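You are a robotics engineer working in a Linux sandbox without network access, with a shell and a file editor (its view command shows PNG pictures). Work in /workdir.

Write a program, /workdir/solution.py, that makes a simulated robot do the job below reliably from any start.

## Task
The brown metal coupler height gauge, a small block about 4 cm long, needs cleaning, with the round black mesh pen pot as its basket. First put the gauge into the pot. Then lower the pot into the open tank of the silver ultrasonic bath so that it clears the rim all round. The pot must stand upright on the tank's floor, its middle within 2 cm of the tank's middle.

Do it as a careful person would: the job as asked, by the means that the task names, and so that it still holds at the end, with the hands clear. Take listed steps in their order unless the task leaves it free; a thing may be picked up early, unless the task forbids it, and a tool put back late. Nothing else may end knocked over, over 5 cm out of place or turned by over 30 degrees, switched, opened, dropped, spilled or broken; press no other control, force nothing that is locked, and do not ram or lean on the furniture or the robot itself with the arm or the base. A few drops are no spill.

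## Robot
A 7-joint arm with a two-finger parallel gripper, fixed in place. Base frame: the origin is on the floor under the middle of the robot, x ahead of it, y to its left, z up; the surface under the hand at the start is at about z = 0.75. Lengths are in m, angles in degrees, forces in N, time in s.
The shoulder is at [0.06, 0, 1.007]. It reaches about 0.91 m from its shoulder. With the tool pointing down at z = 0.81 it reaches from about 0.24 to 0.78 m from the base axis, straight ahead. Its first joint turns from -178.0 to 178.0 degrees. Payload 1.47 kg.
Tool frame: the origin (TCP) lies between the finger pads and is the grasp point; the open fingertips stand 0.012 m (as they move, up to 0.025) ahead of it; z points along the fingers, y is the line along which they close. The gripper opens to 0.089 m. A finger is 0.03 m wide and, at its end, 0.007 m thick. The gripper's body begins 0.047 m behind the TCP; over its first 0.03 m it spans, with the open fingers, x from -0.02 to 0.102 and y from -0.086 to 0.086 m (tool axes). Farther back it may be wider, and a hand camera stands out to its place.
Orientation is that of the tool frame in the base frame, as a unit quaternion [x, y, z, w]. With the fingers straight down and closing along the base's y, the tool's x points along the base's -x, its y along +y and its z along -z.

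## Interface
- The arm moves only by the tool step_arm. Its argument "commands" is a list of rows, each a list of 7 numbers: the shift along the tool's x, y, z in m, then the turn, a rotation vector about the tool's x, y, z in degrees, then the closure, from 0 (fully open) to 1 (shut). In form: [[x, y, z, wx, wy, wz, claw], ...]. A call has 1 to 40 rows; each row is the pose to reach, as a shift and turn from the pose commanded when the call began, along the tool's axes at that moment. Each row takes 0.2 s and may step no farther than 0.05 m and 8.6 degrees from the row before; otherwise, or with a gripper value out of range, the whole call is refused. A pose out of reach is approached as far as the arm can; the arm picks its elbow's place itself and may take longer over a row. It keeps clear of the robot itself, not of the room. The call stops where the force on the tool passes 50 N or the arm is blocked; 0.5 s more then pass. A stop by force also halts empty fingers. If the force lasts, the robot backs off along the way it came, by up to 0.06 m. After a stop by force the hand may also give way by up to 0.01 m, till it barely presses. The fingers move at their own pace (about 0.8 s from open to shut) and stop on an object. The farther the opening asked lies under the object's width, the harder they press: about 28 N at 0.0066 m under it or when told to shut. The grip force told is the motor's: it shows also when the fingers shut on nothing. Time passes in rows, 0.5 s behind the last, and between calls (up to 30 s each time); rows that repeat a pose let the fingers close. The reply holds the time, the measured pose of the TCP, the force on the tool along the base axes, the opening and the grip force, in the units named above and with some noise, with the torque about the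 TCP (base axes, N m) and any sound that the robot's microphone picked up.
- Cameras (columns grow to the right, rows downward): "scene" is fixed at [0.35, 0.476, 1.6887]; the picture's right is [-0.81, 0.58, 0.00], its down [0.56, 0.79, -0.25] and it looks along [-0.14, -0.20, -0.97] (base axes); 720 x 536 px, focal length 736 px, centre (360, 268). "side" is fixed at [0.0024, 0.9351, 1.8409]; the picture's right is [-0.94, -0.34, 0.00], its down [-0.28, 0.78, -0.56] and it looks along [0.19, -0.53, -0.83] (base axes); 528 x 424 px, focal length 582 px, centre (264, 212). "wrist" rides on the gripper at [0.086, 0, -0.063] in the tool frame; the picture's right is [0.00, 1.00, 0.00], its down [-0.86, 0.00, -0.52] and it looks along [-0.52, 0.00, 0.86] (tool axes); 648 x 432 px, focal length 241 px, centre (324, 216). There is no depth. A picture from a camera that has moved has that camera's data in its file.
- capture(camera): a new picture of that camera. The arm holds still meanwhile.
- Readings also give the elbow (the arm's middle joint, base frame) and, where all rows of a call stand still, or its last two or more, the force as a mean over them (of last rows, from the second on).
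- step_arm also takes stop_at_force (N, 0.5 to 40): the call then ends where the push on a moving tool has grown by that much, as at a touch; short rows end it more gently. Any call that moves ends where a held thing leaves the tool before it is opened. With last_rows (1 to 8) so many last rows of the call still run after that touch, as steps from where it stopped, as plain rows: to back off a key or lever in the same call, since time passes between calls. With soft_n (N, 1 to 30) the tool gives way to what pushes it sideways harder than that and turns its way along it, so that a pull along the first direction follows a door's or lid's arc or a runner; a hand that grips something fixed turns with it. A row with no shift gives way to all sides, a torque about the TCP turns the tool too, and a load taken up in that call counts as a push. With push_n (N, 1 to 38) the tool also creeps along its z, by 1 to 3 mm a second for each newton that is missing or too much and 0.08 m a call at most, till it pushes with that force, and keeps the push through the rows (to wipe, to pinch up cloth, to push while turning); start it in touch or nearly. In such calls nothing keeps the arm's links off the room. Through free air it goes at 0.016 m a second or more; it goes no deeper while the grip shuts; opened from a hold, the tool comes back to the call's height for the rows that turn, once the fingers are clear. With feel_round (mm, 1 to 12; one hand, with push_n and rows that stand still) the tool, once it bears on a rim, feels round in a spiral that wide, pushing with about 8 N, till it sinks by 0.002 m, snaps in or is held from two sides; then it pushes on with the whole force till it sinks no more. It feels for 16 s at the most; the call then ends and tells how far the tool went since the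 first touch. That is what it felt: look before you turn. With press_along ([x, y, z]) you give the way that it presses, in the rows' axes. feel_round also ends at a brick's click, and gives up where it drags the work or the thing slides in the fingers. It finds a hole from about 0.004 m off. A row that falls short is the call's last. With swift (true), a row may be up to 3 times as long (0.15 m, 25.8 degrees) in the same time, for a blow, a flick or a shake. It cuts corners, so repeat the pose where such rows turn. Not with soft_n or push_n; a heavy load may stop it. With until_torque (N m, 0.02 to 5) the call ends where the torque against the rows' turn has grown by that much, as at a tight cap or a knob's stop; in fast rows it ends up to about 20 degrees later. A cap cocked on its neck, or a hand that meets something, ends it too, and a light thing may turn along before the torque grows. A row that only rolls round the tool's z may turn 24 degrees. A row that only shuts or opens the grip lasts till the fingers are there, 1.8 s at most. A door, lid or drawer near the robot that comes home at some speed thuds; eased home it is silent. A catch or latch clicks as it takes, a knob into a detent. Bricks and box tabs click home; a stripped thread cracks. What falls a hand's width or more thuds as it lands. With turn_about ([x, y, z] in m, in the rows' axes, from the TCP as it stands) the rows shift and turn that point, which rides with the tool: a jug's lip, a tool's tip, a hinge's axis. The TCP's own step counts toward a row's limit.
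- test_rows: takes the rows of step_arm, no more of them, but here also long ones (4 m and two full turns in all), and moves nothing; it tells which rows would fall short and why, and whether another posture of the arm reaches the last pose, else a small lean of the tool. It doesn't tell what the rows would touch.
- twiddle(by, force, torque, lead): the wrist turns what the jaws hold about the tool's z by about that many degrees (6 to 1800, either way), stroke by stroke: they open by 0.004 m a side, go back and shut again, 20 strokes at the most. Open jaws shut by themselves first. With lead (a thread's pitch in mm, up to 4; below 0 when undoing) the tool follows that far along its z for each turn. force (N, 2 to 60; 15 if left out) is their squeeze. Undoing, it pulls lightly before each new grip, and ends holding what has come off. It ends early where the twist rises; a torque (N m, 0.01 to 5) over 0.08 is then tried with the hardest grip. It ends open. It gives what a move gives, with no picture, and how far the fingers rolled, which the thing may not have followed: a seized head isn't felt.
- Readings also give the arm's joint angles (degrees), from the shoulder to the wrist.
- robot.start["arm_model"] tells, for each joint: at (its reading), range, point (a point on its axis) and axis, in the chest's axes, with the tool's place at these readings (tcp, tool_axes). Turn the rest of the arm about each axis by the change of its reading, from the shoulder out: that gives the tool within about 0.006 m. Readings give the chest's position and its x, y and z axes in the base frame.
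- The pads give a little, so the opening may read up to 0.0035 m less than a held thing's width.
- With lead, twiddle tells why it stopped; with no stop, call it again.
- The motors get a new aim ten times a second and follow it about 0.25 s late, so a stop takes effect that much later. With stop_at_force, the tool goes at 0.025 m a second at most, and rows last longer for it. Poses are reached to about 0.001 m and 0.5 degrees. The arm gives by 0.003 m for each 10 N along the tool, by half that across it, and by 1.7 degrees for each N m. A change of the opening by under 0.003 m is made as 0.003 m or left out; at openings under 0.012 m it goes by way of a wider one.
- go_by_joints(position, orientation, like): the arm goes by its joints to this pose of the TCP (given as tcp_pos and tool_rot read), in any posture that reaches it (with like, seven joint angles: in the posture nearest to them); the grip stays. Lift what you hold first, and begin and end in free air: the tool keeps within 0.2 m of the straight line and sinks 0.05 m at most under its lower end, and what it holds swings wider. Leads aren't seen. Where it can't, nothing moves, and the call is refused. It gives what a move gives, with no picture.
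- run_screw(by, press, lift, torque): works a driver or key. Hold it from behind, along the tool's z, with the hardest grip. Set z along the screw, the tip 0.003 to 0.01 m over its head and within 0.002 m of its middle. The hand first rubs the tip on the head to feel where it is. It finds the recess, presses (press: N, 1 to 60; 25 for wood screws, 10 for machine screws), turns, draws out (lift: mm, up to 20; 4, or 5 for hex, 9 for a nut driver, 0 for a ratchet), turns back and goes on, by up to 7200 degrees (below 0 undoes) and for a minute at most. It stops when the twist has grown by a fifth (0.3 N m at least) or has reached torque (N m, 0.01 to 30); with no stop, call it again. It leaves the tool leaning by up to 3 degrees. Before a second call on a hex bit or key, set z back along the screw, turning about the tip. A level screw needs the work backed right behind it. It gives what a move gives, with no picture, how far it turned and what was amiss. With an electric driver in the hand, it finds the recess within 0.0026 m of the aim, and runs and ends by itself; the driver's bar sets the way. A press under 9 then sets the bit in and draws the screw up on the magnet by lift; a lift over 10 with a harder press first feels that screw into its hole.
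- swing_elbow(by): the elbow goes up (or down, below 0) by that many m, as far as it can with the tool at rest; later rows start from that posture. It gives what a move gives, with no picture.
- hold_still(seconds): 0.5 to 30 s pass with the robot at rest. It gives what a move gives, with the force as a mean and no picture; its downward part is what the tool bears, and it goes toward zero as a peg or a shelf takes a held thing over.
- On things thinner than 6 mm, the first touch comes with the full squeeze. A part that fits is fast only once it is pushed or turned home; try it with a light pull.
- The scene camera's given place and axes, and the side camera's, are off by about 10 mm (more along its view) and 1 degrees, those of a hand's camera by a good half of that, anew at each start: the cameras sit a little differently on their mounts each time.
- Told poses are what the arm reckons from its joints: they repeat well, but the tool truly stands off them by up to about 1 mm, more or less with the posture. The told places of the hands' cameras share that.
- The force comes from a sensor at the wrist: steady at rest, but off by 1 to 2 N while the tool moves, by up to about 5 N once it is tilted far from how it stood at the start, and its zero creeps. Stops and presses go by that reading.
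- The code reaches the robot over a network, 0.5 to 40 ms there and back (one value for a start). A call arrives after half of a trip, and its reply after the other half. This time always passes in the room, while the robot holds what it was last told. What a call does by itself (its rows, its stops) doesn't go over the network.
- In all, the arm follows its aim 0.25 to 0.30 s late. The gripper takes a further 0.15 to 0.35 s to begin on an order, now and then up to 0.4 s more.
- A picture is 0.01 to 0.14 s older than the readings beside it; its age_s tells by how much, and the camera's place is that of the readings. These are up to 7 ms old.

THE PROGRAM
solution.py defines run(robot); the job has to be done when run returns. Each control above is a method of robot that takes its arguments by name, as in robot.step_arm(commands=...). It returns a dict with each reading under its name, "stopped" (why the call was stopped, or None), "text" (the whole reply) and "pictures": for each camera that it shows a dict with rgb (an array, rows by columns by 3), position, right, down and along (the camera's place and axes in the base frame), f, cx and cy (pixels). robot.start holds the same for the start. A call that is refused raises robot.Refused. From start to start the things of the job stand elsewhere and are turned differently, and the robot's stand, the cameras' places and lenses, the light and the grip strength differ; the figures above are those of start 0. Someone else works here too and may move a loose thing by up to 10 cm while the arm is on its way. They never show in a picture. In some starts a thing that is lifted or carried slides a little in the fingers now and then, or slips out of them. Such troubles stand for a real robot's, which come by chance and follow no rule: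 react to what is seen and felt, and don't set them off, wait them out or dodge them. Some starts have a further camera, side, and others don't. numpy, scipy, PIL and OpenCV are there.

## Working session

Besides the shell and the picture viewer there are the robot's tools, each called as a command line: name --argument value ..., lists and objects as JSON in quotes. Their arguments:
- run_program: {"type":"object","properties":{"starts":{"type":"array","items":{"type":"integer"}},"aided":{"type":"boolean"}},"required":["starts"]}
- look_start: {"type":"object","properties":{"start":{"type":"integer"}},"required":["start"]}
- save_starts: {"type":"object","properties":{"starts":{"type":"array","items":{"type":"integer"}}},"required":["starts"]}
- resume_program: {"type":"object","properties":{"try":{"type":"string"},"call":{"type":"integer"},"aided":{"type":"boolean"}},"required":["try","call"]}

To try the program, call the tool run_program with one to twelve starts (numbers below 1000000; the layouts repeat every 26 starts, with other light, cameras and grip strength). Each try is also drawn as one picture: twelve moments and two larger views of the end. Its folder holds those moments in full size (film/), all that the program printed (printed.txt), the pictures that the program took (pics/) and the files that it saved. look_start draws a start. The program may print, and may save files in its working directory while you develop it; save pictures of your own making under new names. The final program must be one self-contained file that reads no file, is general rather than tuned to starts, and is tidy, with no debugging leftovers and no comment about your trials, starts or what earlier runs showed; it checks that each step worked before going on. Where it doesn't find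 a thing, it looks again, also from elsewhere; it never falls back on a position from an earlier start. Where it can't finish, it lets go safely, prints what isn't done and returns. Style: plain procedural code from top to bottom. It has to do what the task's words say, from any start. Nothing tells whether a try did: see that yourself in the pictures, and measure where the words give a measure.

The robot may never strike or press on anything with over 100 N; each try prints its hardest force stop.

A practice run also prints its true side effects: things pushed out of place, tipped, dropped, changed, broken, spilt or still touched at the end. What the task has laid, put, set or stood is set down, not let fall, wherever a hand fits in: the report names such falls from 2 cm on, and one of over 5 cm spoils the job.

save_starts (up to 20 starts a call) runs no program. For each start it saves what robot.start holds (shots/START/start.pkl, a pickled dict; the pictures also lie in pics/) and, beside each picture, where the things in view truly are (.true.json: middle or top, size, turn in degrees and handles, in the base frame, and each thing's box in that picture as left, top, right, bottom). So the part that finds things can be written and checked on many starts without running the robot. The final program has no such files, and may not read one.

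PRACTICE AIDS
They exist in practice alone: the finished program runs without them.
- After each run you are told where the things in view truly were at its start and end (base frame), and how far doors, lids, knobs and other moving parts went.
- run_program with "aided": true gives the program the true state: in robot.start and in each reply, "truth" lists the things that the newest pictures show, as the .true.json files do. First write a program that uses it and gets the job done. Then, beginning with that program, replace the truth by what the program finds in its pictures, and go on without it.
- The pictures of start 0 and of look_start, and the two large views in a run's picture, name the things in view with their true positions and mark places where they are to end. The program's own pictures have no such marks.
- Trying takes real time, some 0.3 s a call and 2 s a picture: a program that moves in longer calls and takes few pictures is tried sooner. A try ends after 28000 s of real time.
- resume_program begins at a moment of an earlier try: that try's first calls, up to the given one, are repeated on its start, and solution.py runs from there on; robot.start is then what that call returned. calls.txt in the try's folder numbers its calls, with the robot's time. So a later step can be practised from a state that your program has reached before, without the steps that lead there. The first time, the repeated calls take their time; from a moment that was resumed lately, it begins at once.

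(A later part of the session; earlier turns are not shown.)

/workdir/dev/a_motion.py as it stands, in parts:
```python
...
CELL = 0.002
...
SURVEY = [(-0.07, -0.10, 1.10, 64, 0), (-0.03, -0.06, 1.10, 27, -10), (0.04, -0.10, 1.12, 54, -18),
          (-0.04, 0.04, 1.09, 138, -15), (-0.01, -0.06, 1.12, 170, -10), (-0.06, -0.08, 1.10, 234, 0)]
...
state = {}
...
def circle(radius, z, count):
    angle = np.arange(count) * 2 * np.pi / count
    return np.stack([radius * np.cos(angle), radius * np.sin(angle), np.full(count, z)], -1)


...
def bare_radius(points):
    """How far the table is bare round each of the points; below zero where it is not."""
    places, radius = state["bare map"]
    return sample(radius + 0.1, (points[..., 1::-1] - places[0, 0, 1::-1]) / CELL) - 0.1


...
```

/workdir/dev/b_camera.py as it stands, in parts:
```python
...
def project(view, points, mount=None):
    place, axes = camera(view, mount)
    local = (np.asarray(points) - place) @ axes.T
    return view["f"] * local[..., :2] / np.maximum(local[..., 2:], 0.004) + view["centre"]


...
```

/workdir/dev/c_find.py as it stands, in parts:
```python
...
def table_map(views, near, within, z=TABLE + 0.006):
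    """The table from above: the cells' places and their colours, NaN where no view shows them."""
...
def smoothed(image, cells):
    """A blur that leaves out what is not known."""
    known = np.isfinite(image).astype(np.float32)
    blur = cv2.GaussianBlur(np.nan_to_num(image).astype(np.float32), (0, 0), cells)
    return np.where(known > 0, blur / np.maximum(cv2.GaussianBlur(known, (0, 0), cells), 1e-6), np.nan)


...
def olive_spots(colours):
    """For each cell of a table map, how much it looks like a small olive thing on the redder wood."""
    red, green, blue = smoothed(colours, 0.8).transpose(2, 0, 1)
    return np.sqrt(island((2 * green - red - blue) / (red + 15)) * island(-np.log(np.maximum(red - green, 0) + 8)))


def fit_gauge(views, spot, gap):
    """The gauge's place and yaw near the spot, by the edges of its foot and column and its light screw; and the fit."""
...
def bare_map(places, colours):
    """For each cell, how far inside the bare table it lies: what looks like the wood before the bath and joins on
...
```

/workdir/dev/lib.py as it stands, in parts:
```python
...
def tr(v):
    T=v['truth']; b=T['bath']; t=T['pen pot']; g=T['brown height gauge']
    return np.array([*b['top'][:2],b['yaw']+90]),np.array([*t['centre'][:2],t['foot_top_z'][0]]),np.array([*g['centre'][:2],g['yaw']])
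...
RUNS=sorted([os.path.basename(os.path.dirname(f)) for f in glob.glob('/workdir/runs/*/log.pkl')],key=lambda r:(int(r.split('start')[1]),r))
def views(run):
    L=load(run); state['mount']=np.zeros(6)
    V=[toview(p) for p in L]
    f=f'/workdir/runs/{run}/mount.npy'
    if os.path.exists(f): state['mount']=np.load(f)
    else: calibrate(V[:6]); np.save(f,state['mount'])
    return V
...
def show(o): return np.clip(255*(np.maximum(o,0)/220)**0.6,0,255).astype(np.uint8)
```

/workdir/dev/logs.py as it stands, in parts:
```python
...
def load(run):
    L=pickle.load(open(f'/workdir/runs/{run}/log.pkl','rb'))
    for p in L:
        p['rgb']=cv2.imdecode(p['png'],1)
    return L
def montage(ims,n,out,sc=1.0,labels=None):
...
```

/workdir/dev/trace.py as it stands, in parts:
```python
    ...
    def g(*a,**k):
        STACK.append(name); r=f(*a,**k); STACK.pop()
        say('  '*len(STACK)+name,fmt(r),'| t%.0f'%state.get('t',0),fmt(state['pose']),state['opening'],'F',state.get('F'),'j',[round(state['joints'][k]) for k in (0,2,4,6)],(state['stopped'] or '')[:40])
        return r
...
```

```bash
cd /workdir; for s in 14 51; do echo == $s; cut -c1-170 runs/026_start$s/trace.txt | grep -E "PRE|_grip|take_gauge|STOP|put_|release_in|truth" | head -50; done; cat dev/t_g.py dev/logs.py
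```

```text
== 14
      truth g [0.265, 0.559, 0.756] 114.0 0 p [0.253, 0.376, 0.799] 0
PRE [0.257, 0.544, 0.778, -125.0, 31.547, 45.053] -0.000749997675418855
      truth g [0.265, 0.559, 0.756] 114.0 0 p [0.253, 0.376, 0.799] 0
      truth g [0.265, 0.559, 0.756] 114.0 0 p [0.253, 0.376, 0.799] 0
   STOP stopped in row 11: the force on the tool changed by as much as was asked; the commanded pose now lie [0.256, 0.543, 0.783, -125.024, 31.437, 44.805] [0.0, 1.7, 0.
take_gauge False | t49 [0.248, 0.53, 0.814, -125.079, 31.358, 45.287] 0.0524 F 0.1 j [36, 37, -141, 143] 
PRELUDE OVER
      truth g [0.265, 0.559, 0.756] 114.0 0 p [0.253, 0.376, 0.799] 0
  narrow_grip ([0.266, 0.557, 0.779, -245.0, 0.0, 0.0],0.027) | t87 [0.188, 0.359, 0.945, -165.277, 14.486, 3.61] 0.0344 F 0.1 j [74, 3, -16, 71] 
      truth g [0.265, 0.559, 0.756] 114.0 0 p [0.253, 0.376, 0.799] 0
      truth g [0.265, 0.559, 0.756] 114.0 0 p [0.253, 0.376, 0.799] 0
  take_gauge False | t106 [0.266, 0.557, 0.824, -244.582, -0.219, -0.133] 0.0347 F 0.1 j [68, 1, -1, 135] 
put_gauge_in_pot None | t106 [0.266, 0.557, 0.824, -244.582, -0.219, -0.133] 0.0347 F 0.1 j [68, 1, -1, 135] 
      truth g [0.227, 0.509, 0.756] 135.0 0 p [0.253, 0.376, 0.799] 0
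  narrow_grip ([0.23, 0.508, 0.779, -224.0, 0.0, 0.0],0.024) | t136 [0.27, 0.44, 1.1, -169.673, -0.114, -0.01] 0.0347 F 0.0 j [69, -5, 0, 54] 
      truth g [0.227, 0.509, 0.756] 135.0 0 p [0.253, 0.376, 0.799] 0
      truth g [0.227, 0.509, 0.756] 135.0 0 p [0.253, 0.376, 0.799] 0
  take_gauge True | t160 [0.23, 0.508, 0.78, -223.943, 0.448, 0.19] 0.0108 F 9.7 j [76, -5, 3, 113] 
      truth g [0.252, 0.379, 0.868] 130.0 2 p [0.253, 0.376, 0.799] 0
  release_in_pot True | t172 [0.254, 0.376, 0.904, -230.311, 0.409, 0.061] 0.0176 F 0.1 j [69, -6, -1, 114] 
put_gauge_in_pot None | t172 [0.254, 0.376, 0.904, -230.311, 0.409, 0.061] 0.0176 F 0.1 j [69, -6, -1, 114] 
      truth g [0.255, 0.378, 0.76] 130.0 0 p [0.253, 0.376, 0.799] 0
    pot_grip ([0.255, 0.376, 0.827, 0.0, 0.0, 0.0],0.031) | t175 [0.206, 0.424, 0.945, -224.955, 10.442, -10.541] 0.0176 F 0.1 j [74, 3, -14, 128] 
      truth g [0.255, 0.378, 0.76] 130.0 0 p [0.253, 0.376, 0.799] 0
   STOP stopped in row 5: the held thing left the tool; the commanded pose is now the measured one [0.253, 0.375, 0.906, 0.115, 0.0, 0.0] [-0.5, 0.0, 0.0]
      truth g [0.253, 0.376, 0.76] 132.0 0 p [0.252, 0.373, 0.799] 0
    pot_grip ([0.254, 0.374, 0.827, 0.25, 0.0, 0.0],0.031) | t228 [0.188, 0.357, 0.945, -164.933, 14.439, 3.88] 0.034 F 0.2 j [82, -5, -19, 73] 
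      truth g [0.253, 0.376, 0.76] 132.0 0 p [0.252, 0.373, 0.799] 0
      truth g [0.447, 0.467, 0.977] 132.0 0 p [0.446, 0.464, 1.016] 0
   STOP stopped in row 11: the force on the tool changed by as much as was asked; the commanded pose now lie [0.447, 0.465, 0.893, 0.344, -0.115, 0.229] [-0.3, 0.0, 0.7]
      truth g [0.449, 0.467, 0.82] 132.0 0 p [0.447, 0.465, 0.859] 0
== 51
      truth g [0.333, 0.58, 0.756] -155.0 0 p [0.304, 0.367, 0.799] 0
PRE [0.324, 0.57, 0.778, -127.0, 33.1, 43.925] 0.0032508893746000522
      truth g [0.333, 0.58, 0.756] -155.0 0 p [0.304, 0.367, 0.799] 0
      truth g [0.333, 0.58, 0.756] -155.0 0 p [0.304, 0.367, 0.799] 0
take_gauge True | t48 [0.325, 0.57, 0.778, -127.101, 33.376, 43.872] 0.0109 F 9.4 j [60, 6, -149, 156] 
PRELUDE OVER
      truth g [0.389, 0.466, 0.756] -174.0 0 p [0.293, 0.353, 0.799] 0
  narrow_grip ([0.386, 0.47, 0.784, 7.0, 19.085, -7.732],-0.007) | t100 [0.228, 0.336, 0.945, -165.047, 14.655, 4.009] 0.0343 F 0.1 j [83, -13, -23, 69] 
  fetching_grip ([0.373, 0.472, 0.777, -197.0, 55.466, -16.958],-0.002) | t100 [0.228, 0.336, 0.945, -165.047, 14.655, 4.009] 0.0343 F 0.1 j [83, -13, -23, 69] 
      pot_grip ([0.293, 0.353, 0.827, 0.25, 0.0, 0.0],0.031) | t100 [0.228, 0.336, 0.945, -165.047, 14.655, 4.009] 0.0343 F 0.1 j [83, -13, -23, 69] 
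      truth g [0.389, 0.466, 0.756] -174.0 0 p [0.293, 0.353, 0.799] 0
   STOP stopped in row 13: the force on the tool changed by as much as was asked; the commanded pose now lie [0.318, 0.664, 0.827, -0.229, 0.459, 0.228] [-0.7, 0.3, 0.6]
    put_down None | t131 [0.318, 0.663, 0.897, -0.115, 1.378, 2.748] 0.0889 F 0.1 j [83, -36, 31, -121] 
put_gauge_in_pot None | t131 [0.318, 0.663, 0.897, -0.115, 1.378, 2.748] 0.0889 F 0.1 j [83, -36, 31, -121] 
      truth g [0.389, 0.466, 0.756] -174.0 0 p [0.32, 0.664, 0.799] 0
  narrow_grip ([0.386, 0.47, 0.784, 5.5, 18.876, -8.229],-0.006) | t165 [0.251, 0.647, 0.945, -164.704, 14.3, 4.007] 0.0343 F 0.2 j [80, -3, -12, 66] 
  fetching_grip ([0.372, 0.472, 0.777, -198.5, 55.003, -18.404],-0.002) | t165 [0.251, 0.647, 0.945, -164.704, 14.3, 4.007] 0.0343 F 0.2 j [80, -3, -12, 66] 
      truth g [0.389, 0.466, 0.756] -174.0 0 p [0.32, 0.664, 0.799] 0
      truth g [0.389, 0.466, 0.756] -174.0 0 p [0.32, 0.664, 0.799] 0
  take_gauge True | t181 [0.372, 0.472, 0.777, -198.558, 55.073, -18.333] 0.0168 F 9.4 j [94, -23, -53, 135] 
      truth g [0.314, 0.663, 0.867] 178.0 55 p [0.32, 0.664, 0.799] 0
  release_in_pot True | t196 [0.319, 0.664, 0.907, -190.119, 8.188, 0.196] 0.0231 F 0.1 j [72, -3, -5, 82] 
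put_gauge_in_pot None | t196 [0.319, 0.664, 0.907, -190.119, 8.188, 0.196] 0.0231 F 0.1 j [72, -3, -5, 82] 
      truth g [0.317, 0.665, 0.772] 70.0 90 p [0.32, 0.664, 0.799] 0
    pot_grip ([0.32, 0.665, 0.827, 0.0, 7.0, 0.0],0.030) | t198 [0.253, 0.664, 0.945, -179.884, 15.174, -0.1] 0.0231 F 0.1 j [81, -4, -12, 80] 
      truth g [0.317, 0.665, 0.772] 70.0 90 p [0.32, 0.664, 0.799] 0
      truth g [0.496, 0.447, 0.991] -73.0 118 p [0.496, 0.466, 1.021] 0
   STOP stopped in row 12: the force on the tool changed by as much as was asked; the commanded pose now lie [0.495, 0.465, 0.888, 1.033, 7.106, 0.408] [-0.5, 0.5, 0.3]
      truth g [0.496, 0.446, 0.829] -72.0 119 p [0.496, 0.465, 0.859] 0
exec(open('/workdir/dev/lib.py').read())
rows=[]
for run in RUNS:
    if not run[:3] in('010','011','013'): continue
    L=load(run); V=views(run); b,p,g0=tr(V[5]); state.update(bath=b,pot=p)
    for v,q in zip(V,L):
        if v['tag'] in('g110','g45','take_gauge'):
            g=q['belief']['gauge'] if 'belief' in q else np.array([*(v['pose'][:2]),g0[2]])
            t=tr(v)[2]; d=np.linalg.norm(t[:2]-g[:2])
            seen,fit=fit_gauge([v],g,0.0012)
            places,colours=table_map([v],g,0.04); near=np.linalg.norm(places[...,:2]-g[:2],axis=-1)<0.01
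            ol=olive_spots(colours)[near].max()
            red,green,blue=smoothed(colours,0.8).transpose(2,0,1)
            hue=island((2*green-red-blue)/(red+15))[near].max(); dk=island(-np.log(np.maximum(red-green,0)+8))[near].max()
            rg=island(-(red-green)/(red+8))[near].max()
            rows.append((d<0.012,fit,ol,hue,dk,rg,d,np.linalg.norm(seen[:2]-g[:2]),run,round(v['pose'][2],2)))
for r in sorted(rows,key=lambda r:(r[0],r[2])):
    if not r[0] or r[2]<0.14: print(r[0],np.round(r[1:8],3),r[8:])
A=np.array([r[1:6] for r in rows if r[0]]); print(len(A),np.sort(A,0)[:4])
import pickle, cv2, numpy as np, glob
def load(run):
    L=pickle.load(open(f'/workdir/runs/{run}/log.pkl','rb'))
    for p in L:
        p['rgb']=cv2.imdecode(p['png'],1)
    return L
def montage(ims,n,out,sc=1.0,labels=None):
    ims=[i.copy() if i.ndim==3 else np.dstack([i]*3) for i in ims]
    h=max(i.shape[0] for i in ims); w=max(i.shape[1] for i in ims)
    ims=[cv2.copyMakeBorder(i,0,h-i.shape[0],0,w-i.shape[1],0) for i in ims]
    if labels:
        for i,l in zip(ims,labels): cv2.putText(i,str(l),(3,14),0,0.5,(0,255,0),1)
    while len(ims)%n: ims.append(np.zeros_like(ims[0]))
    m=np.vstack([np.hstack(ims[i:i+n]) for i in range(0,len(ims),n)])
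    cv2.imwrite(out,cv2.resize(m,None,fx=sc,fy=sc,interpolation=cv2.INTER_CUBIC if sc>1 else cv2.INTER_AREA)[...,::-1])
```

```bash
cd /workdir; cat > dev/t_u.py <<'E'
exec(open('/workdir/dev/lib.py').read())
run='026_start29'
V=views(run)
S=[i for i,v in enumerate(V) if v['tag']=='survey']
groups=[S[i:i+6] for i in range(0,len(S),6)]
ims=[]
for gi in groups[4:9]:
    vs=[V[i] for i in gi]; b,p,g=tr(vs[-1]); state.update(bath=b,pot=p,fallen=None)
    places,colours=table_map(vs,g,0.1)
    ol=olive_spots(colours)
    near=np.linalg.norm(places[...,:2]-g[:2],axis=-1)<0.012
    print(g,vs[-1]['truth']['brown height gauge'].get('tilt'),ol[near].max(),fit_gauge(vs,g,0.002))
    ims.append(cv2.resize(show(np.nan_to_num(colours)),None,fx=3,fy=3,interpolation=cv2.INTER_CUBIC))
vs=[V[i] for i in groups[5]]
for v in vs[:5]:
    u=project(v,np.array([*g[:2],0.756])).astype(int)
    c=np.pad(v['rgb'],((50,50),(50,50),(0,0)))[u[1]:u[1]+101,u[0]:u[0]+101]
    ims.append(cv2.resize(show(c),None,fx=3,fy=3,interpolation=cv2.INTER_CUBIC))
montage(ims,5,'m.png')
E
python dev/t_u.py
```

```text
[ 0.3    0.579 41.   ] 0 0.21143058 (array([ 0.297 ,  0.5775, 41.5   ]), np.float32(0.6584288))
[   0.265    0.526 -116.   ] 180 0.04417959 (array([   0.266,    0.528, -117.   ]), np.float32(0.52307343))
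[   0.265    0.526 -116.   ] 180 0.087222114 (array([   0.2665,    0.528 , -117.    ]), np.float32(0.51955074))
[   0.265    0.526 -116.   ] 180 0.032053236 (array([   0.2655,    0.5285, -118.5   ]), np.float32(0.48410967))
[   0.265    0.526 -116.   ] 180 0.06472757 (array([   0.2665,    0.528 , -115.    ]), np.float32(0.46982026))
```

View /workdir/m.png

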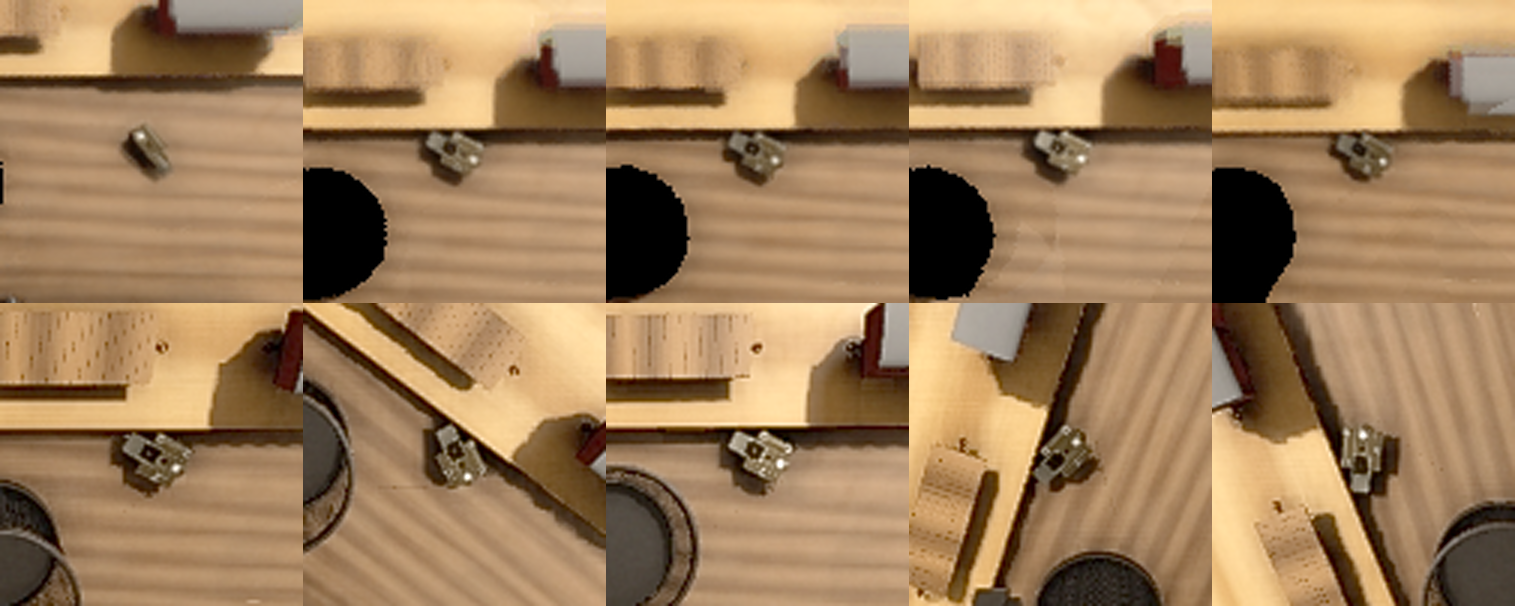

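```bash
cd /workdir; cat > dev/t_u2.py <<'E'
exec(open('/workdir/dev/lib.py').read())
part=int(sys.argv[1]); out=[]
for k,run in enumerate(RUNS):
    if k%2!=part: continue
    L=load(run)
    if not L or 'truth' not in L[0] or not L[min(5,len(L)-1)]['truth'] or 'tag' not in L[0]: continue
    try: V=views(run)
    except Exception as e: print(run,e); continue
    S=[i for i,v in enumerate(V) if v['tag']=='survey']
    groups=[S[i:i+6] for i in range(0,len(S)-5,6)]
    for gi in groups[:9]:
        vs=[V[i] for i in gi]
        try: b,p,g=tr(vs[-1])
        except Exception: continue
        T=vs[-1]['truth']; tilt=T['pen pot'].get('tilt',0)
        state.update(bath=b,pot=p if tilt<20 else None,fallen=None if tilt<20 else np.array([*p[:2],0]))
        middle=vs[0]['pose'][:2]-np.array(SURVEY[0][:2])
        places,colours=table_map(vs,middle,0.3)
        out.append(dict(run=run,gi=gi,b=b,p=p,g=g,T=T,places=places[0,0],colours=colours.astype(np.float16),ptilt=tilt,mount=state['mount'].copy()))
pickle.dump(out,open(f'/tmp/maps{part}.pkl','wb')); print(len(out))
E
(python dev/t_u2.py 0 & python dev/t_u2.py 1; wait) 2>&1 | tail
```

```text
84
80
```

```bash
cd /workdir; cat > dev/t_u3.py <<'E'
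exec(open('/workdir/dev/lib.py').read())
part=int(sys.argv[1]); M=pickle.load(open(f'/tmp/maps{part}.pkl','rb')); rows=[]; last=None
def isl(image,rank,r=13):
    padded = np.pad(smoothed(image, 1.2), r, constant_values=np.nan)
    ring = np.array([np.roll(padded, shift, (0, 1))[r:-r, r:-r] for shift in np.round(circle(r, 0, 16)[:, :2]).astype(int)])
    high = np.sort(np.nan_to_num(ring, nan=-9), axis=0)
    n=np.isfinite(ring).sum(0)
    high=np.take_along_axis(high,np.clip(16-np.maximum(np.round(rank*n/16),3).astype(int),0,15)[None],0)[0]
    return np.where(n >= 8, np.nan_to_num(smoothed(image, 2.5) - high).clip(0), 0)
for m in M:
    if m['run']!=last: V=views(m['run']); last=m['run']
    vs=[V[i] for i in m['gi']]; b,p,g=m['b'],m['p'],m['g']
    state.update(bath=b,pot=p if m['ptilt']<20 else None,fallen=None if m['ptilt']<20 else np.array([*p[:2],0]),mount=m['mount'])
    colours=m['colours'].astype(np.float32); n=colours.shape[0]; a=np.arange(n)*CELL
    places=np.stack(np.meshgrid(m['places'][0]+a,m['places'][1]+a,[m['places'][2]],indexing='ij'),-1)[:,:,0]
    state['bare map']=bare_map(places,colours)
    red, green, blue = smoothed(colours, 0.8).transpose(2, 0, 1)
    hue=(2 * green - red - blue) / (red + 15); dark=-np.log(np.maximum(red - green, 0) + 8)
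    H3,H8,H10,D3=isl(hue,3),isl(hue,8),isl(hue,10),isl(dark,3)
    cand=np.sqrt(H10*D3); gz=m['T']['brown height gauge']['centre'][2]
    inpot=np.linalg.norm(g[:2]-p[:2])<0.04 and m['ptilt']<20
    for k in range(8):
        ij=np.unravel_index(cand.argmax(),cand.shape); spot=places[ij]; near=np.linalg.norm(places-spot,axis=-1)
        c=cand.max(); cand[near<0.025]=0; nn=near<0.006
        gg,fit=fit_gauge(vs,spot,0.002)
        ring=circle(0.035,0,16)+spot
        rows.append(dict(run=m['run'],gi=m['gi'][0],k=k,true=np.linalg.norm(gg[:2]-g[:2])<0.012 and not inpot,inpot=inpot,spot=spot,gg=gg,fit=fit,c=c,old=np.sqrt(H3*D3)[nn].max(),h8=np.sqrt(H8*D3)[nn].max(),H3=H3[ij],H8=H8[ij],H10=H10[ij],D3=D3[ij],hue=smoothed(hue,2.5)[ij],bare=bare_radius(spot[None])[0],ringbare=(bare_radius(ring)>0).mean(),g=g,gz=gz,tilt=m['T']['brown height gauge'].get('tilt'),ptilt=m['ptilt']))
pickle.dump(rows,open(f'/tmp/rows{part}.pkl','wb')); print(len(rows))
E
(OMP_NUM_THREADS=1 python dev/t_u3.py 0 & OMP_NUM_THREADS=1 python dev/t_u3.py 1; wait) 2>&1 | tail
cat > dev/t_u4.py <<'E'
import pickle,numpy as np
R=pickle.load(open('/tmp/rows0.pkl','rb'))+pickle.load(open('/tmp/rows1.pkl','rb'))
def pr(r): print(r['run'],r['gi'],r['k'],np.round(r['spot'][:2],3),' '.join('%s %.3f'%(k,r[k]) for k in('fit','c','old','h8','H10','D3','hue','bare','ringbare')),r['tilt'],r['ptilt'])
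sc=lambda r:min(r['c'],0.2)*r['fit']
T=[r for r in R if r['true']]; F=[r for r in R if not r['true']]
print(len(T),len(F))
for r in sorted(T,key=sc)[:22]: pr(r)
print()
for r in sorted(F,key=sc)[::-1][:22]: pr(r)
G={}
for r in R: G.setdefault((r['run'],r['gi']),[]).append(r)
for k,v in G.items():
    if not v[0]['inpot'] and not any(r['true'] for r in v): print('miss',k,v[0]['g'],v[0]['gz'],v[0]['ptilt'])
E
python dev/t_u4.py
```

```text
640
672
125 1187
026_start29 19 1 [0.346 0.554] fit 0.317 c 0.173 old 0.160 h8 0.170 H10 0.034 D3 0.878 hue -0.010 bare -0.006 ringbare 1.000 125 0
013_start33 18 6 [0.274 0.48 ] fit 0.388 c 0.153 old 0.131 h8 0.147 H10 0.052 D3 0.452 hue 0.003 bare 0.068 ringbare 1.000 22 90
013_start33 24 1 [0.276 0.476] fit 0.383 c 0.159 old 0.141 h8 0.152 H10 0.054 D3 0.468 hue 0.007 bare 0.072 ringbare 1.000 22 90
013_start33 12 2 [0.275 0.474] fit 0.373 c 0.173 old 0.158 h8 0.169 H10 0.060 D3 0.501 hue 0.017 bare 0.070 ringbare 1.000 22 90
023_start50 26 0 [0.342 0.57 ] fit 0.401 c 0.178 old 0.164 h8 0.176 H10 0.041 D3 0.768 hue 0.019 bare -0.008 ringbare 1.000 125 0
019_start34 39 7 [0.298 0.303] fit 0.490 c 0.150 old 0.130 h8 0.141 H10 0.074 D3 0.303 hue 0.051 bare -0.018 ringbare 0.312 11 180
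023_start50 19 0 [0.342 0.569] fit 0.377 c 0.199 old 0.180 h8 0.192 H10 0.049 D3 0.797 hue 0.025 bare -0.008 ringbare 0.688 125 0
026_start29 25 0 [0.348 0.554] fit 0.386 c 0.203 old 0.196 h8 0.200 H10 0.052 D3 0.789 hue 0.008 bare -0.006 ringbare 1.000 125 0
026_start14 19 5 [0.238 0.508] fit 0.545 c 0.144 old 0.138 h8 0.143 H10 0.077 D3 0.268 hue 0.074 bare -0.003 ringbare 0.812 0 0
020_start37 37 1 [0.24  0.632] fit 0.424 c 0.208 old 0.203 h8 0.207 H10 0.076 D3 0.567 hue 0.030 bare -0.009 ringbare 0.938 0 0
020_start37 28 1 [0.242 0.634] fit 0.434 c 0.202 old 0.188 h8 0.199 H10 0.078 D3 0.521 hue 0.031 bare -0.010 ringbare 1.000 0 0
019_start34 46 4 [0.296 0.302] fit 0.490 c 0.178 old 0.145 h8 0.163 H10 0.094 D3 0.335 hue 0.066 bare -0.018 ringbare 0.312 11 180
013_start26 43 2 [0.264 0.498] fit 0.444 c 0.273 old 0.257 h8 0.269 H10 0.105 D3 0.707 hue 0.083 bare -0.010 ringbare 0.938 180 0
019_start34 32 5 [0.294 0.303] fit 0.492 c 0.182 old 0.154 h8 0.169 H10 0.103 D3 0.320 hue 0.070 bare -0.018 ringbare 0.312 11 180
013_start26 27 2 [0.262 0.498] fit 0.449 c 0.256 old 0.244 h8 0.254 H10 0.099 D3 0.662 hue 0.076 bare -0.010 ringbare 0.938 180 0
020_start37 10 1 [0.242 0.63 ] fit 0.454 c 0.228 old 0.218 h8 0.228 H10 0.090 D3 0.581 hue 0.041 bare -0.006 ringbare 0.875 0 0
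010_start11 0 1 [0.242 0.63 ] fit 0.454 c 0.229 old 0.221 h8 0.226 H10 0.099 D3 0.530 hue 0.057 bare -0.010 ringbare 0.562 0 0
013_start26 51 2 [0.262 0.497] fit 0.460 c 0.260 old 0.245 h8 0.254 H10 0.100 D3 0.677 hue 0.073 bare -0.011 ringbare 0.938 180 0
013_start26 19 2 [0.264 0.496] fit 0.463 c 0.246 old 0.232 h8 0.242 H10 0.093 D3 0.648 hue 0.069 bare -0.013 ringbare 0.938 180 0
024_start47 19 1 [0.29 0.73] fit 0.464 c 0.207 old 0.184 h8 0.203 H10 0.055 D3 0.776 hue 0.040 bare -0.008 ringbare 1.000 125 0
013_start26 35 2 [0.26  0.496] fit 0.468 c 0.242 old 0.230 h8 0.241 H10 0.101 D3 0.583 hue 0.080 bare -0.012 ringbare 0.938 180 0
026_start29 61 1 [0.268 0.526] fit 0.471 c 0.253 old 0.039 h8 0.245 H10 0.088 D3 0.731 hue 0.035 bare -0.013 ringbare 0.625 180 0

023_start50 54 3 [0.215 0.344] fit 0.499 c 0.196 old 0.000 h8 0.089 H10 0.117 D3 0.330 hue -0.058 bare -0.049 ringbare 0.000 125 0
025_start51 7 2 [0.046 0.662] fit 0.458 c 0.187 old 0.044 h8 0.182 H10 0.124 D3 0.283 hue 0.066 bare -0.018 ringbare 0.000 0 0
026_start51 0 2 [0.046 0.678] fit 0.446 c 0.190 old 0.052 h8 0.110 H10 0.146 D3 0.247 hue 0.073 bare -0.018 ringbare 0.000 0 0
023_start51 0 2 [0.046 0.662] fit 0.422 c 0.212 old 0.059 h8 0.179 H10 0.153 D3 0.295 hue 0.070 bare -0.018 ringbare 0.000 0 0
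026_start51 17 7 [0.047 0.662] fit 0.515 c 0.162 old 0.051 h8 0.157 H10 0.135 D3 0.196 hue 0.074 bare -0.018 ringbare 0.000 0 0
025_start51 17 2 [0.044 0.669] fit 0.411 c 0.235 old 0.066 h8 0.212 H10 0.167 D3 0.329 hue 0.073 bare -0.016 ringbare 0.000 0 0
026_start51 9 4 [0.047 0.658] fit 0.481 c 0.169 old 0.057 h8 0.159 H10 0.131 D3 0.218 hue 0.065 bare -0.018 ringbare 0.000 0 0
018_start33 18 1 [0.016 0.254] fit 0.404 c 0.310 old 0.102 h8 0.131 H10 0.243 D3 0.396 hue -0.056 bare -0.006 ringbare 0.000 0 0
013_start33 30 1 [0.008 0.252] fit 0.400 c 0.284 old 0.000 h8 0.095 H10 0.160 D3 0.504 hue -0.076 bare -0.004 ringbare 0.000 22 90
025_start51 17 4 [0.044 0.719] fit 0.425 c 0.186 old 0.082 h8 0.161 H10 0.076 D3 0.459 hue 0.072 bare -0.016 ringbare 0.000 0 0
013_start34 27 3 [0.622 0.691] fit 0.432 c 0.182 old 0.130 h8 0.157 H10 0.069 D3 0.483 hue 0.074 bare -0.010 ringbare 0.000 133 91
018_start33 18 2 [0.312 0.844] fit 0.378 c 0.247 old 0.232 h8 0.233 H10 0.104 D3 0.590 hue 0.055 bare -0.008 ringbare 0.500 0 0
018_start33 6 3 [0.621 0.649] fit 0.412 c 0.184 old 0.144 h8 0.158 H10 0.067 D3 0.502 hue 0.039 bare -0.010 ringbare 0.312 0 0
025_start51 0 3 [0.046 0.662] fit 0.393 c 0.192 old 0.050 h8 0.171 H10 0.127 D3 0.290 hue 0.074 bare -0.018 ringbare 0.000 0 0
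025_start51 0 2 [0.042 0.722] fit 0.384 c 0.194 old 0.076 h8 0.168 H10 0.082 D3 0.461 hue 0.074 bare -0.014 ringbare 0.000 0 0
013_start33 30 2 [0.31  0.844] fit 0.367 c 0.250 old 0.232 h8 0.234 H10 0.117 D3 0.535 hue 0.069 bare -0.008 ringbare 0.500 22 90
026_start29 9 2 [0.123 0.831] fit 0.364 c 0.205 old 0.195 h8 0.202 H10 0.309 D3 0.136 hue 0.419 bare -0.008 ringbare 0.000 0 0
023_start50 54 2 [0.179 0.342] fit 0.355 c 0.200 old 0.000 h8 0.069 H10 0.107 D3 0.373 hue -0.067 bare -0.084 ringbare 0.000 125 0
026_start51 9 3 [0.045 0.72 ] fit 0.412 c 0.170 old 0.094 h8 0.157 H10 0.068 D3 0.425 hue 0.072 bare -0.016 ringbare 0.000 0 0
020_start36 0 4 [0.622 0.646] fit 0.404 c 0.173 old 0.114 h8 0.121 H10 0.084 D3 0.355 hue 0.071 bare -0.010 ringbare 0.000 0 0
026_start29 55 0 [0.232 0.34 ] fit 0.347 c 0.256 old 0.000 h8 0.101 H10 0.117 D3 0.564 hue -0.083 bare -0.040 ringbare 0.000 180 0
011_start21 0 1 [0.038 0.791] fit 0.347 c 0.200 old 0.125 h8 0.134 H10 0.078 D3 0.514 hue 0.044 bare -0.010 ringbare 0.000 0 0
miss ('019_start34', 0) [  0.295   0.487 135.   ] 0.762 91
miss ('019_start34', 6) [  0.262   0.37  -85.   ] 0.76 91
miss ('019_start34', 12) [  0.262   0.37  -85.   ] 0.76 91
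miss ('019_start34', 18) [  0.294   0.307 114.   ] 0.757 180
miss ('019_start34', 25) [  0.294   0.307 114.   ] 0.757 180
miss ('021_start34', 0) [  0.295   0.487 135.   ] 0.762 91
miss ('021_start34', 6) [  0.262   0.519 -84.   ] 0.76 90
miss ('023_start49', 37) [  0.3     0.647 -97.   ] 0.763 90
miss ('023_start49', 43) [  0.293   0.649 -94.   ] 0.763 91
miss ('023_start49', 49) [   0.256    0.656 -156.   ] 0.763 90
miss ('023_start49', 55) [   0.259    0.653 -156.   ] 0.763 90
miss ('023_start49', 61) [   0.232    0.657 -154.   ] 0.763 90
miss ('025_start14', 20) [   0.448    0.449 -155.   ] 0.82 91
miss ('025_start14', 27) [   0.448    0.449 -155.   ] 0.82 91
miss ('025_start14', 34) [   0.448    0.449 -155.   ] 0.82 91
miss ('025_start14', 41) [   0.448    0.449 -155.   ] 0.82 91
miss ('013_start33', 30) [  0.277   0.478 -89.   ] 0.763 90
miss ('013_start34', 21) [  0.295   0.487 135.   ] 0.762 91
miss ('013_start34', 27) [  0.295   0.487 135.   ] 0.762 91
miss ('013_start34', 33) [  0.295   0.487 135.   ] 0.762 91
miss ('013_start34', 39) [  0.295   0.487 135.   ] 0.762 91
```

```bash
cd /workdir; cat > dev/t_u5.py <<'E'
exec(open('/workdir/dev/lib.py').read())
M=pickle.load(open('/tmp/maps0.pkl','rb'))+pickle.load(open('/tmp/maps1.pkl','rb'))
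ims=[]
for run,gi in (('018_start33',18),('013_start33',30),('018_start33',6)):
    m=[m for m in M if m['run']==run and m['gi'][0]==gi][0]
    print(m['g'],m['p'],{k:t.get('centre') for k,t in m['T'].items()})
    ims.append(cv2.resize(show(np.nan_to_num(m['colours'].astype(np.float32))),None,fx=1.7,fy=1.7,interpolation=cv2.INTER_CUBIC))
montage(ims,3,'m.png')
E
python dev/t_u5.py
```

```text
[   0.444    0.417 -174.   ] [0.445 0.418 0.81 ] {'brown height gauge': [0.444, 0.417, 0.82], 'pen pot': [0.445, 0.418, 0.859], 'bath': None, 'ultrasonic bath': [0.447, 0.415, 0.84], 'ultrasonic bath timer knob': [0.351, 0.381, 0.782], 'goods van': [0.16, 0.52, 0.787], 'flat wagon': [0.16, 0.37, 0.772], 'ultrasonic bath power button': [0.357, 0.321, 0.776], 'wheelset': [0.084, 0.415, 0.768], 'wash bottle': [0.479, 0.605, 0.855], 'throttle power key': [0.141, 0.72, 0.81], 'direction slider': [0.101, 0.71, 0.815], 'label printer power button': [0.373, 0.775, 0.833], 'throttle cord': [0.424, 0.691, 0.761], 'ultrasonic bath cord': [0.589, 0.534, 0.774], 'throttle plug': [0.627, 0.65, 0.86], 'speed knob': [0.121, 0.788, 0.818], 'ultrasonic bath plug': [0.627, 0.54, 0.86], 'open wagon': [0.01, 0.63, 0.785], 'label printer': [0.46, 0.81, 0.815], 'led strip switch': [0.485, 0.965, 0.985], 'track rubber': [-0.13, 0.41, 0.76], 'model shunter': [0.01, 0.815, 0.794]}
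[  0.277   0.478 -89.   ] [0.29  0.465 0.742] {'brown height gauge': [0.277, 0.478, 0.763], 'pen pot': [0.29, 0.465, 0.789], 'bath': None, 'ultrasonic bath': [0.447, 0.415, 0.84], 'ultrasonic bath timer knob': [0.351, 0.381, 0.782], 'goods van': [0.16, 0.52, 0.787], 'flat wagon': [0.16, 0.37, 0.772], 'wheelset': [0.084, 0.415, 0.768], 'wash bottle': [0.479, 0.605, 0.855], 'throttle power key': [0.141, 0.72, 0.81], 'direction slider': [0.101, 0.71, 0.815], 'ultrasonic bath power button': [0.357, 0.321, 0.776], 'label printer power button': [0.373, 0.775, 0.833], 'throttle cord': [0.424, 0.691, 0.761], 'ultrasonic bath cord': [0.589, 0.534, 0.774], 'throttle plug': [0.627, 0.65, 0.86], 'speed knob': [0.121, 0.788, 0.818], 'ultrasonic bath plug': [0.627, 0.54, 0.86], 'open wagon': [0.01, 0.63, 0.785], 'track rubber': [-0.13, 0.41, 0.76], 'open wagon axle': [0.01, 0.604, 0.775], 'label printer': [0.46, 0.81, 0.815], 'label printer plug': [0.627, 0.76, 0.86], 'led strip switch': [0.485, 0.965, 0.985], 'model shunter': [0.01, 0.815, 0.794]}
[   0.444    0.417 -174.   ] [0.445 0.418 0.81 ] {'brown height gauge': [0.444, 0.417, 0.82], 'pen pot': [0.445, 0.418, 0.859], 'bath': None, 'ultrasonic bath': [0.447, 0.415, 0.84], 'ultrasonic bath timer knob': [0.351, 0.381, 0.782], 'goods van': [0.16, 0.52, 0.787], 'flat wagon': [0.16, 0.37, 0.772], 'ultrasonic bath power button': [0.357, 0.321, 0.776], 'wheelset': [0.084, 0.415, 0.768], 'wash bottle': [0.479, 0.605, 0.855], 'throttle power key': [0.141, 0.72, 0.81], 'direction slider': [0.101, 0.71, 0.815], 'label printer power button': [0.373, 0.775, 0.833], 'throttle cord': [0.424, 0.691, 0.761], 'ultrasonic bath cord': [0.589, 0.534, 0.774], 'throttle plug': [0.627, 0.65, 0.86], 'speed knob': [0.121, 0.788, 0.818], 'ultrasonic bath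 plug': [0.627, 0.54, 0.86], 'open wagon': [0.01, 0.63, 0.785], 'label printer': [0.46, 0.81, 0.815], 'led strip switch': [0.485, 0.965, 0.985]}
```

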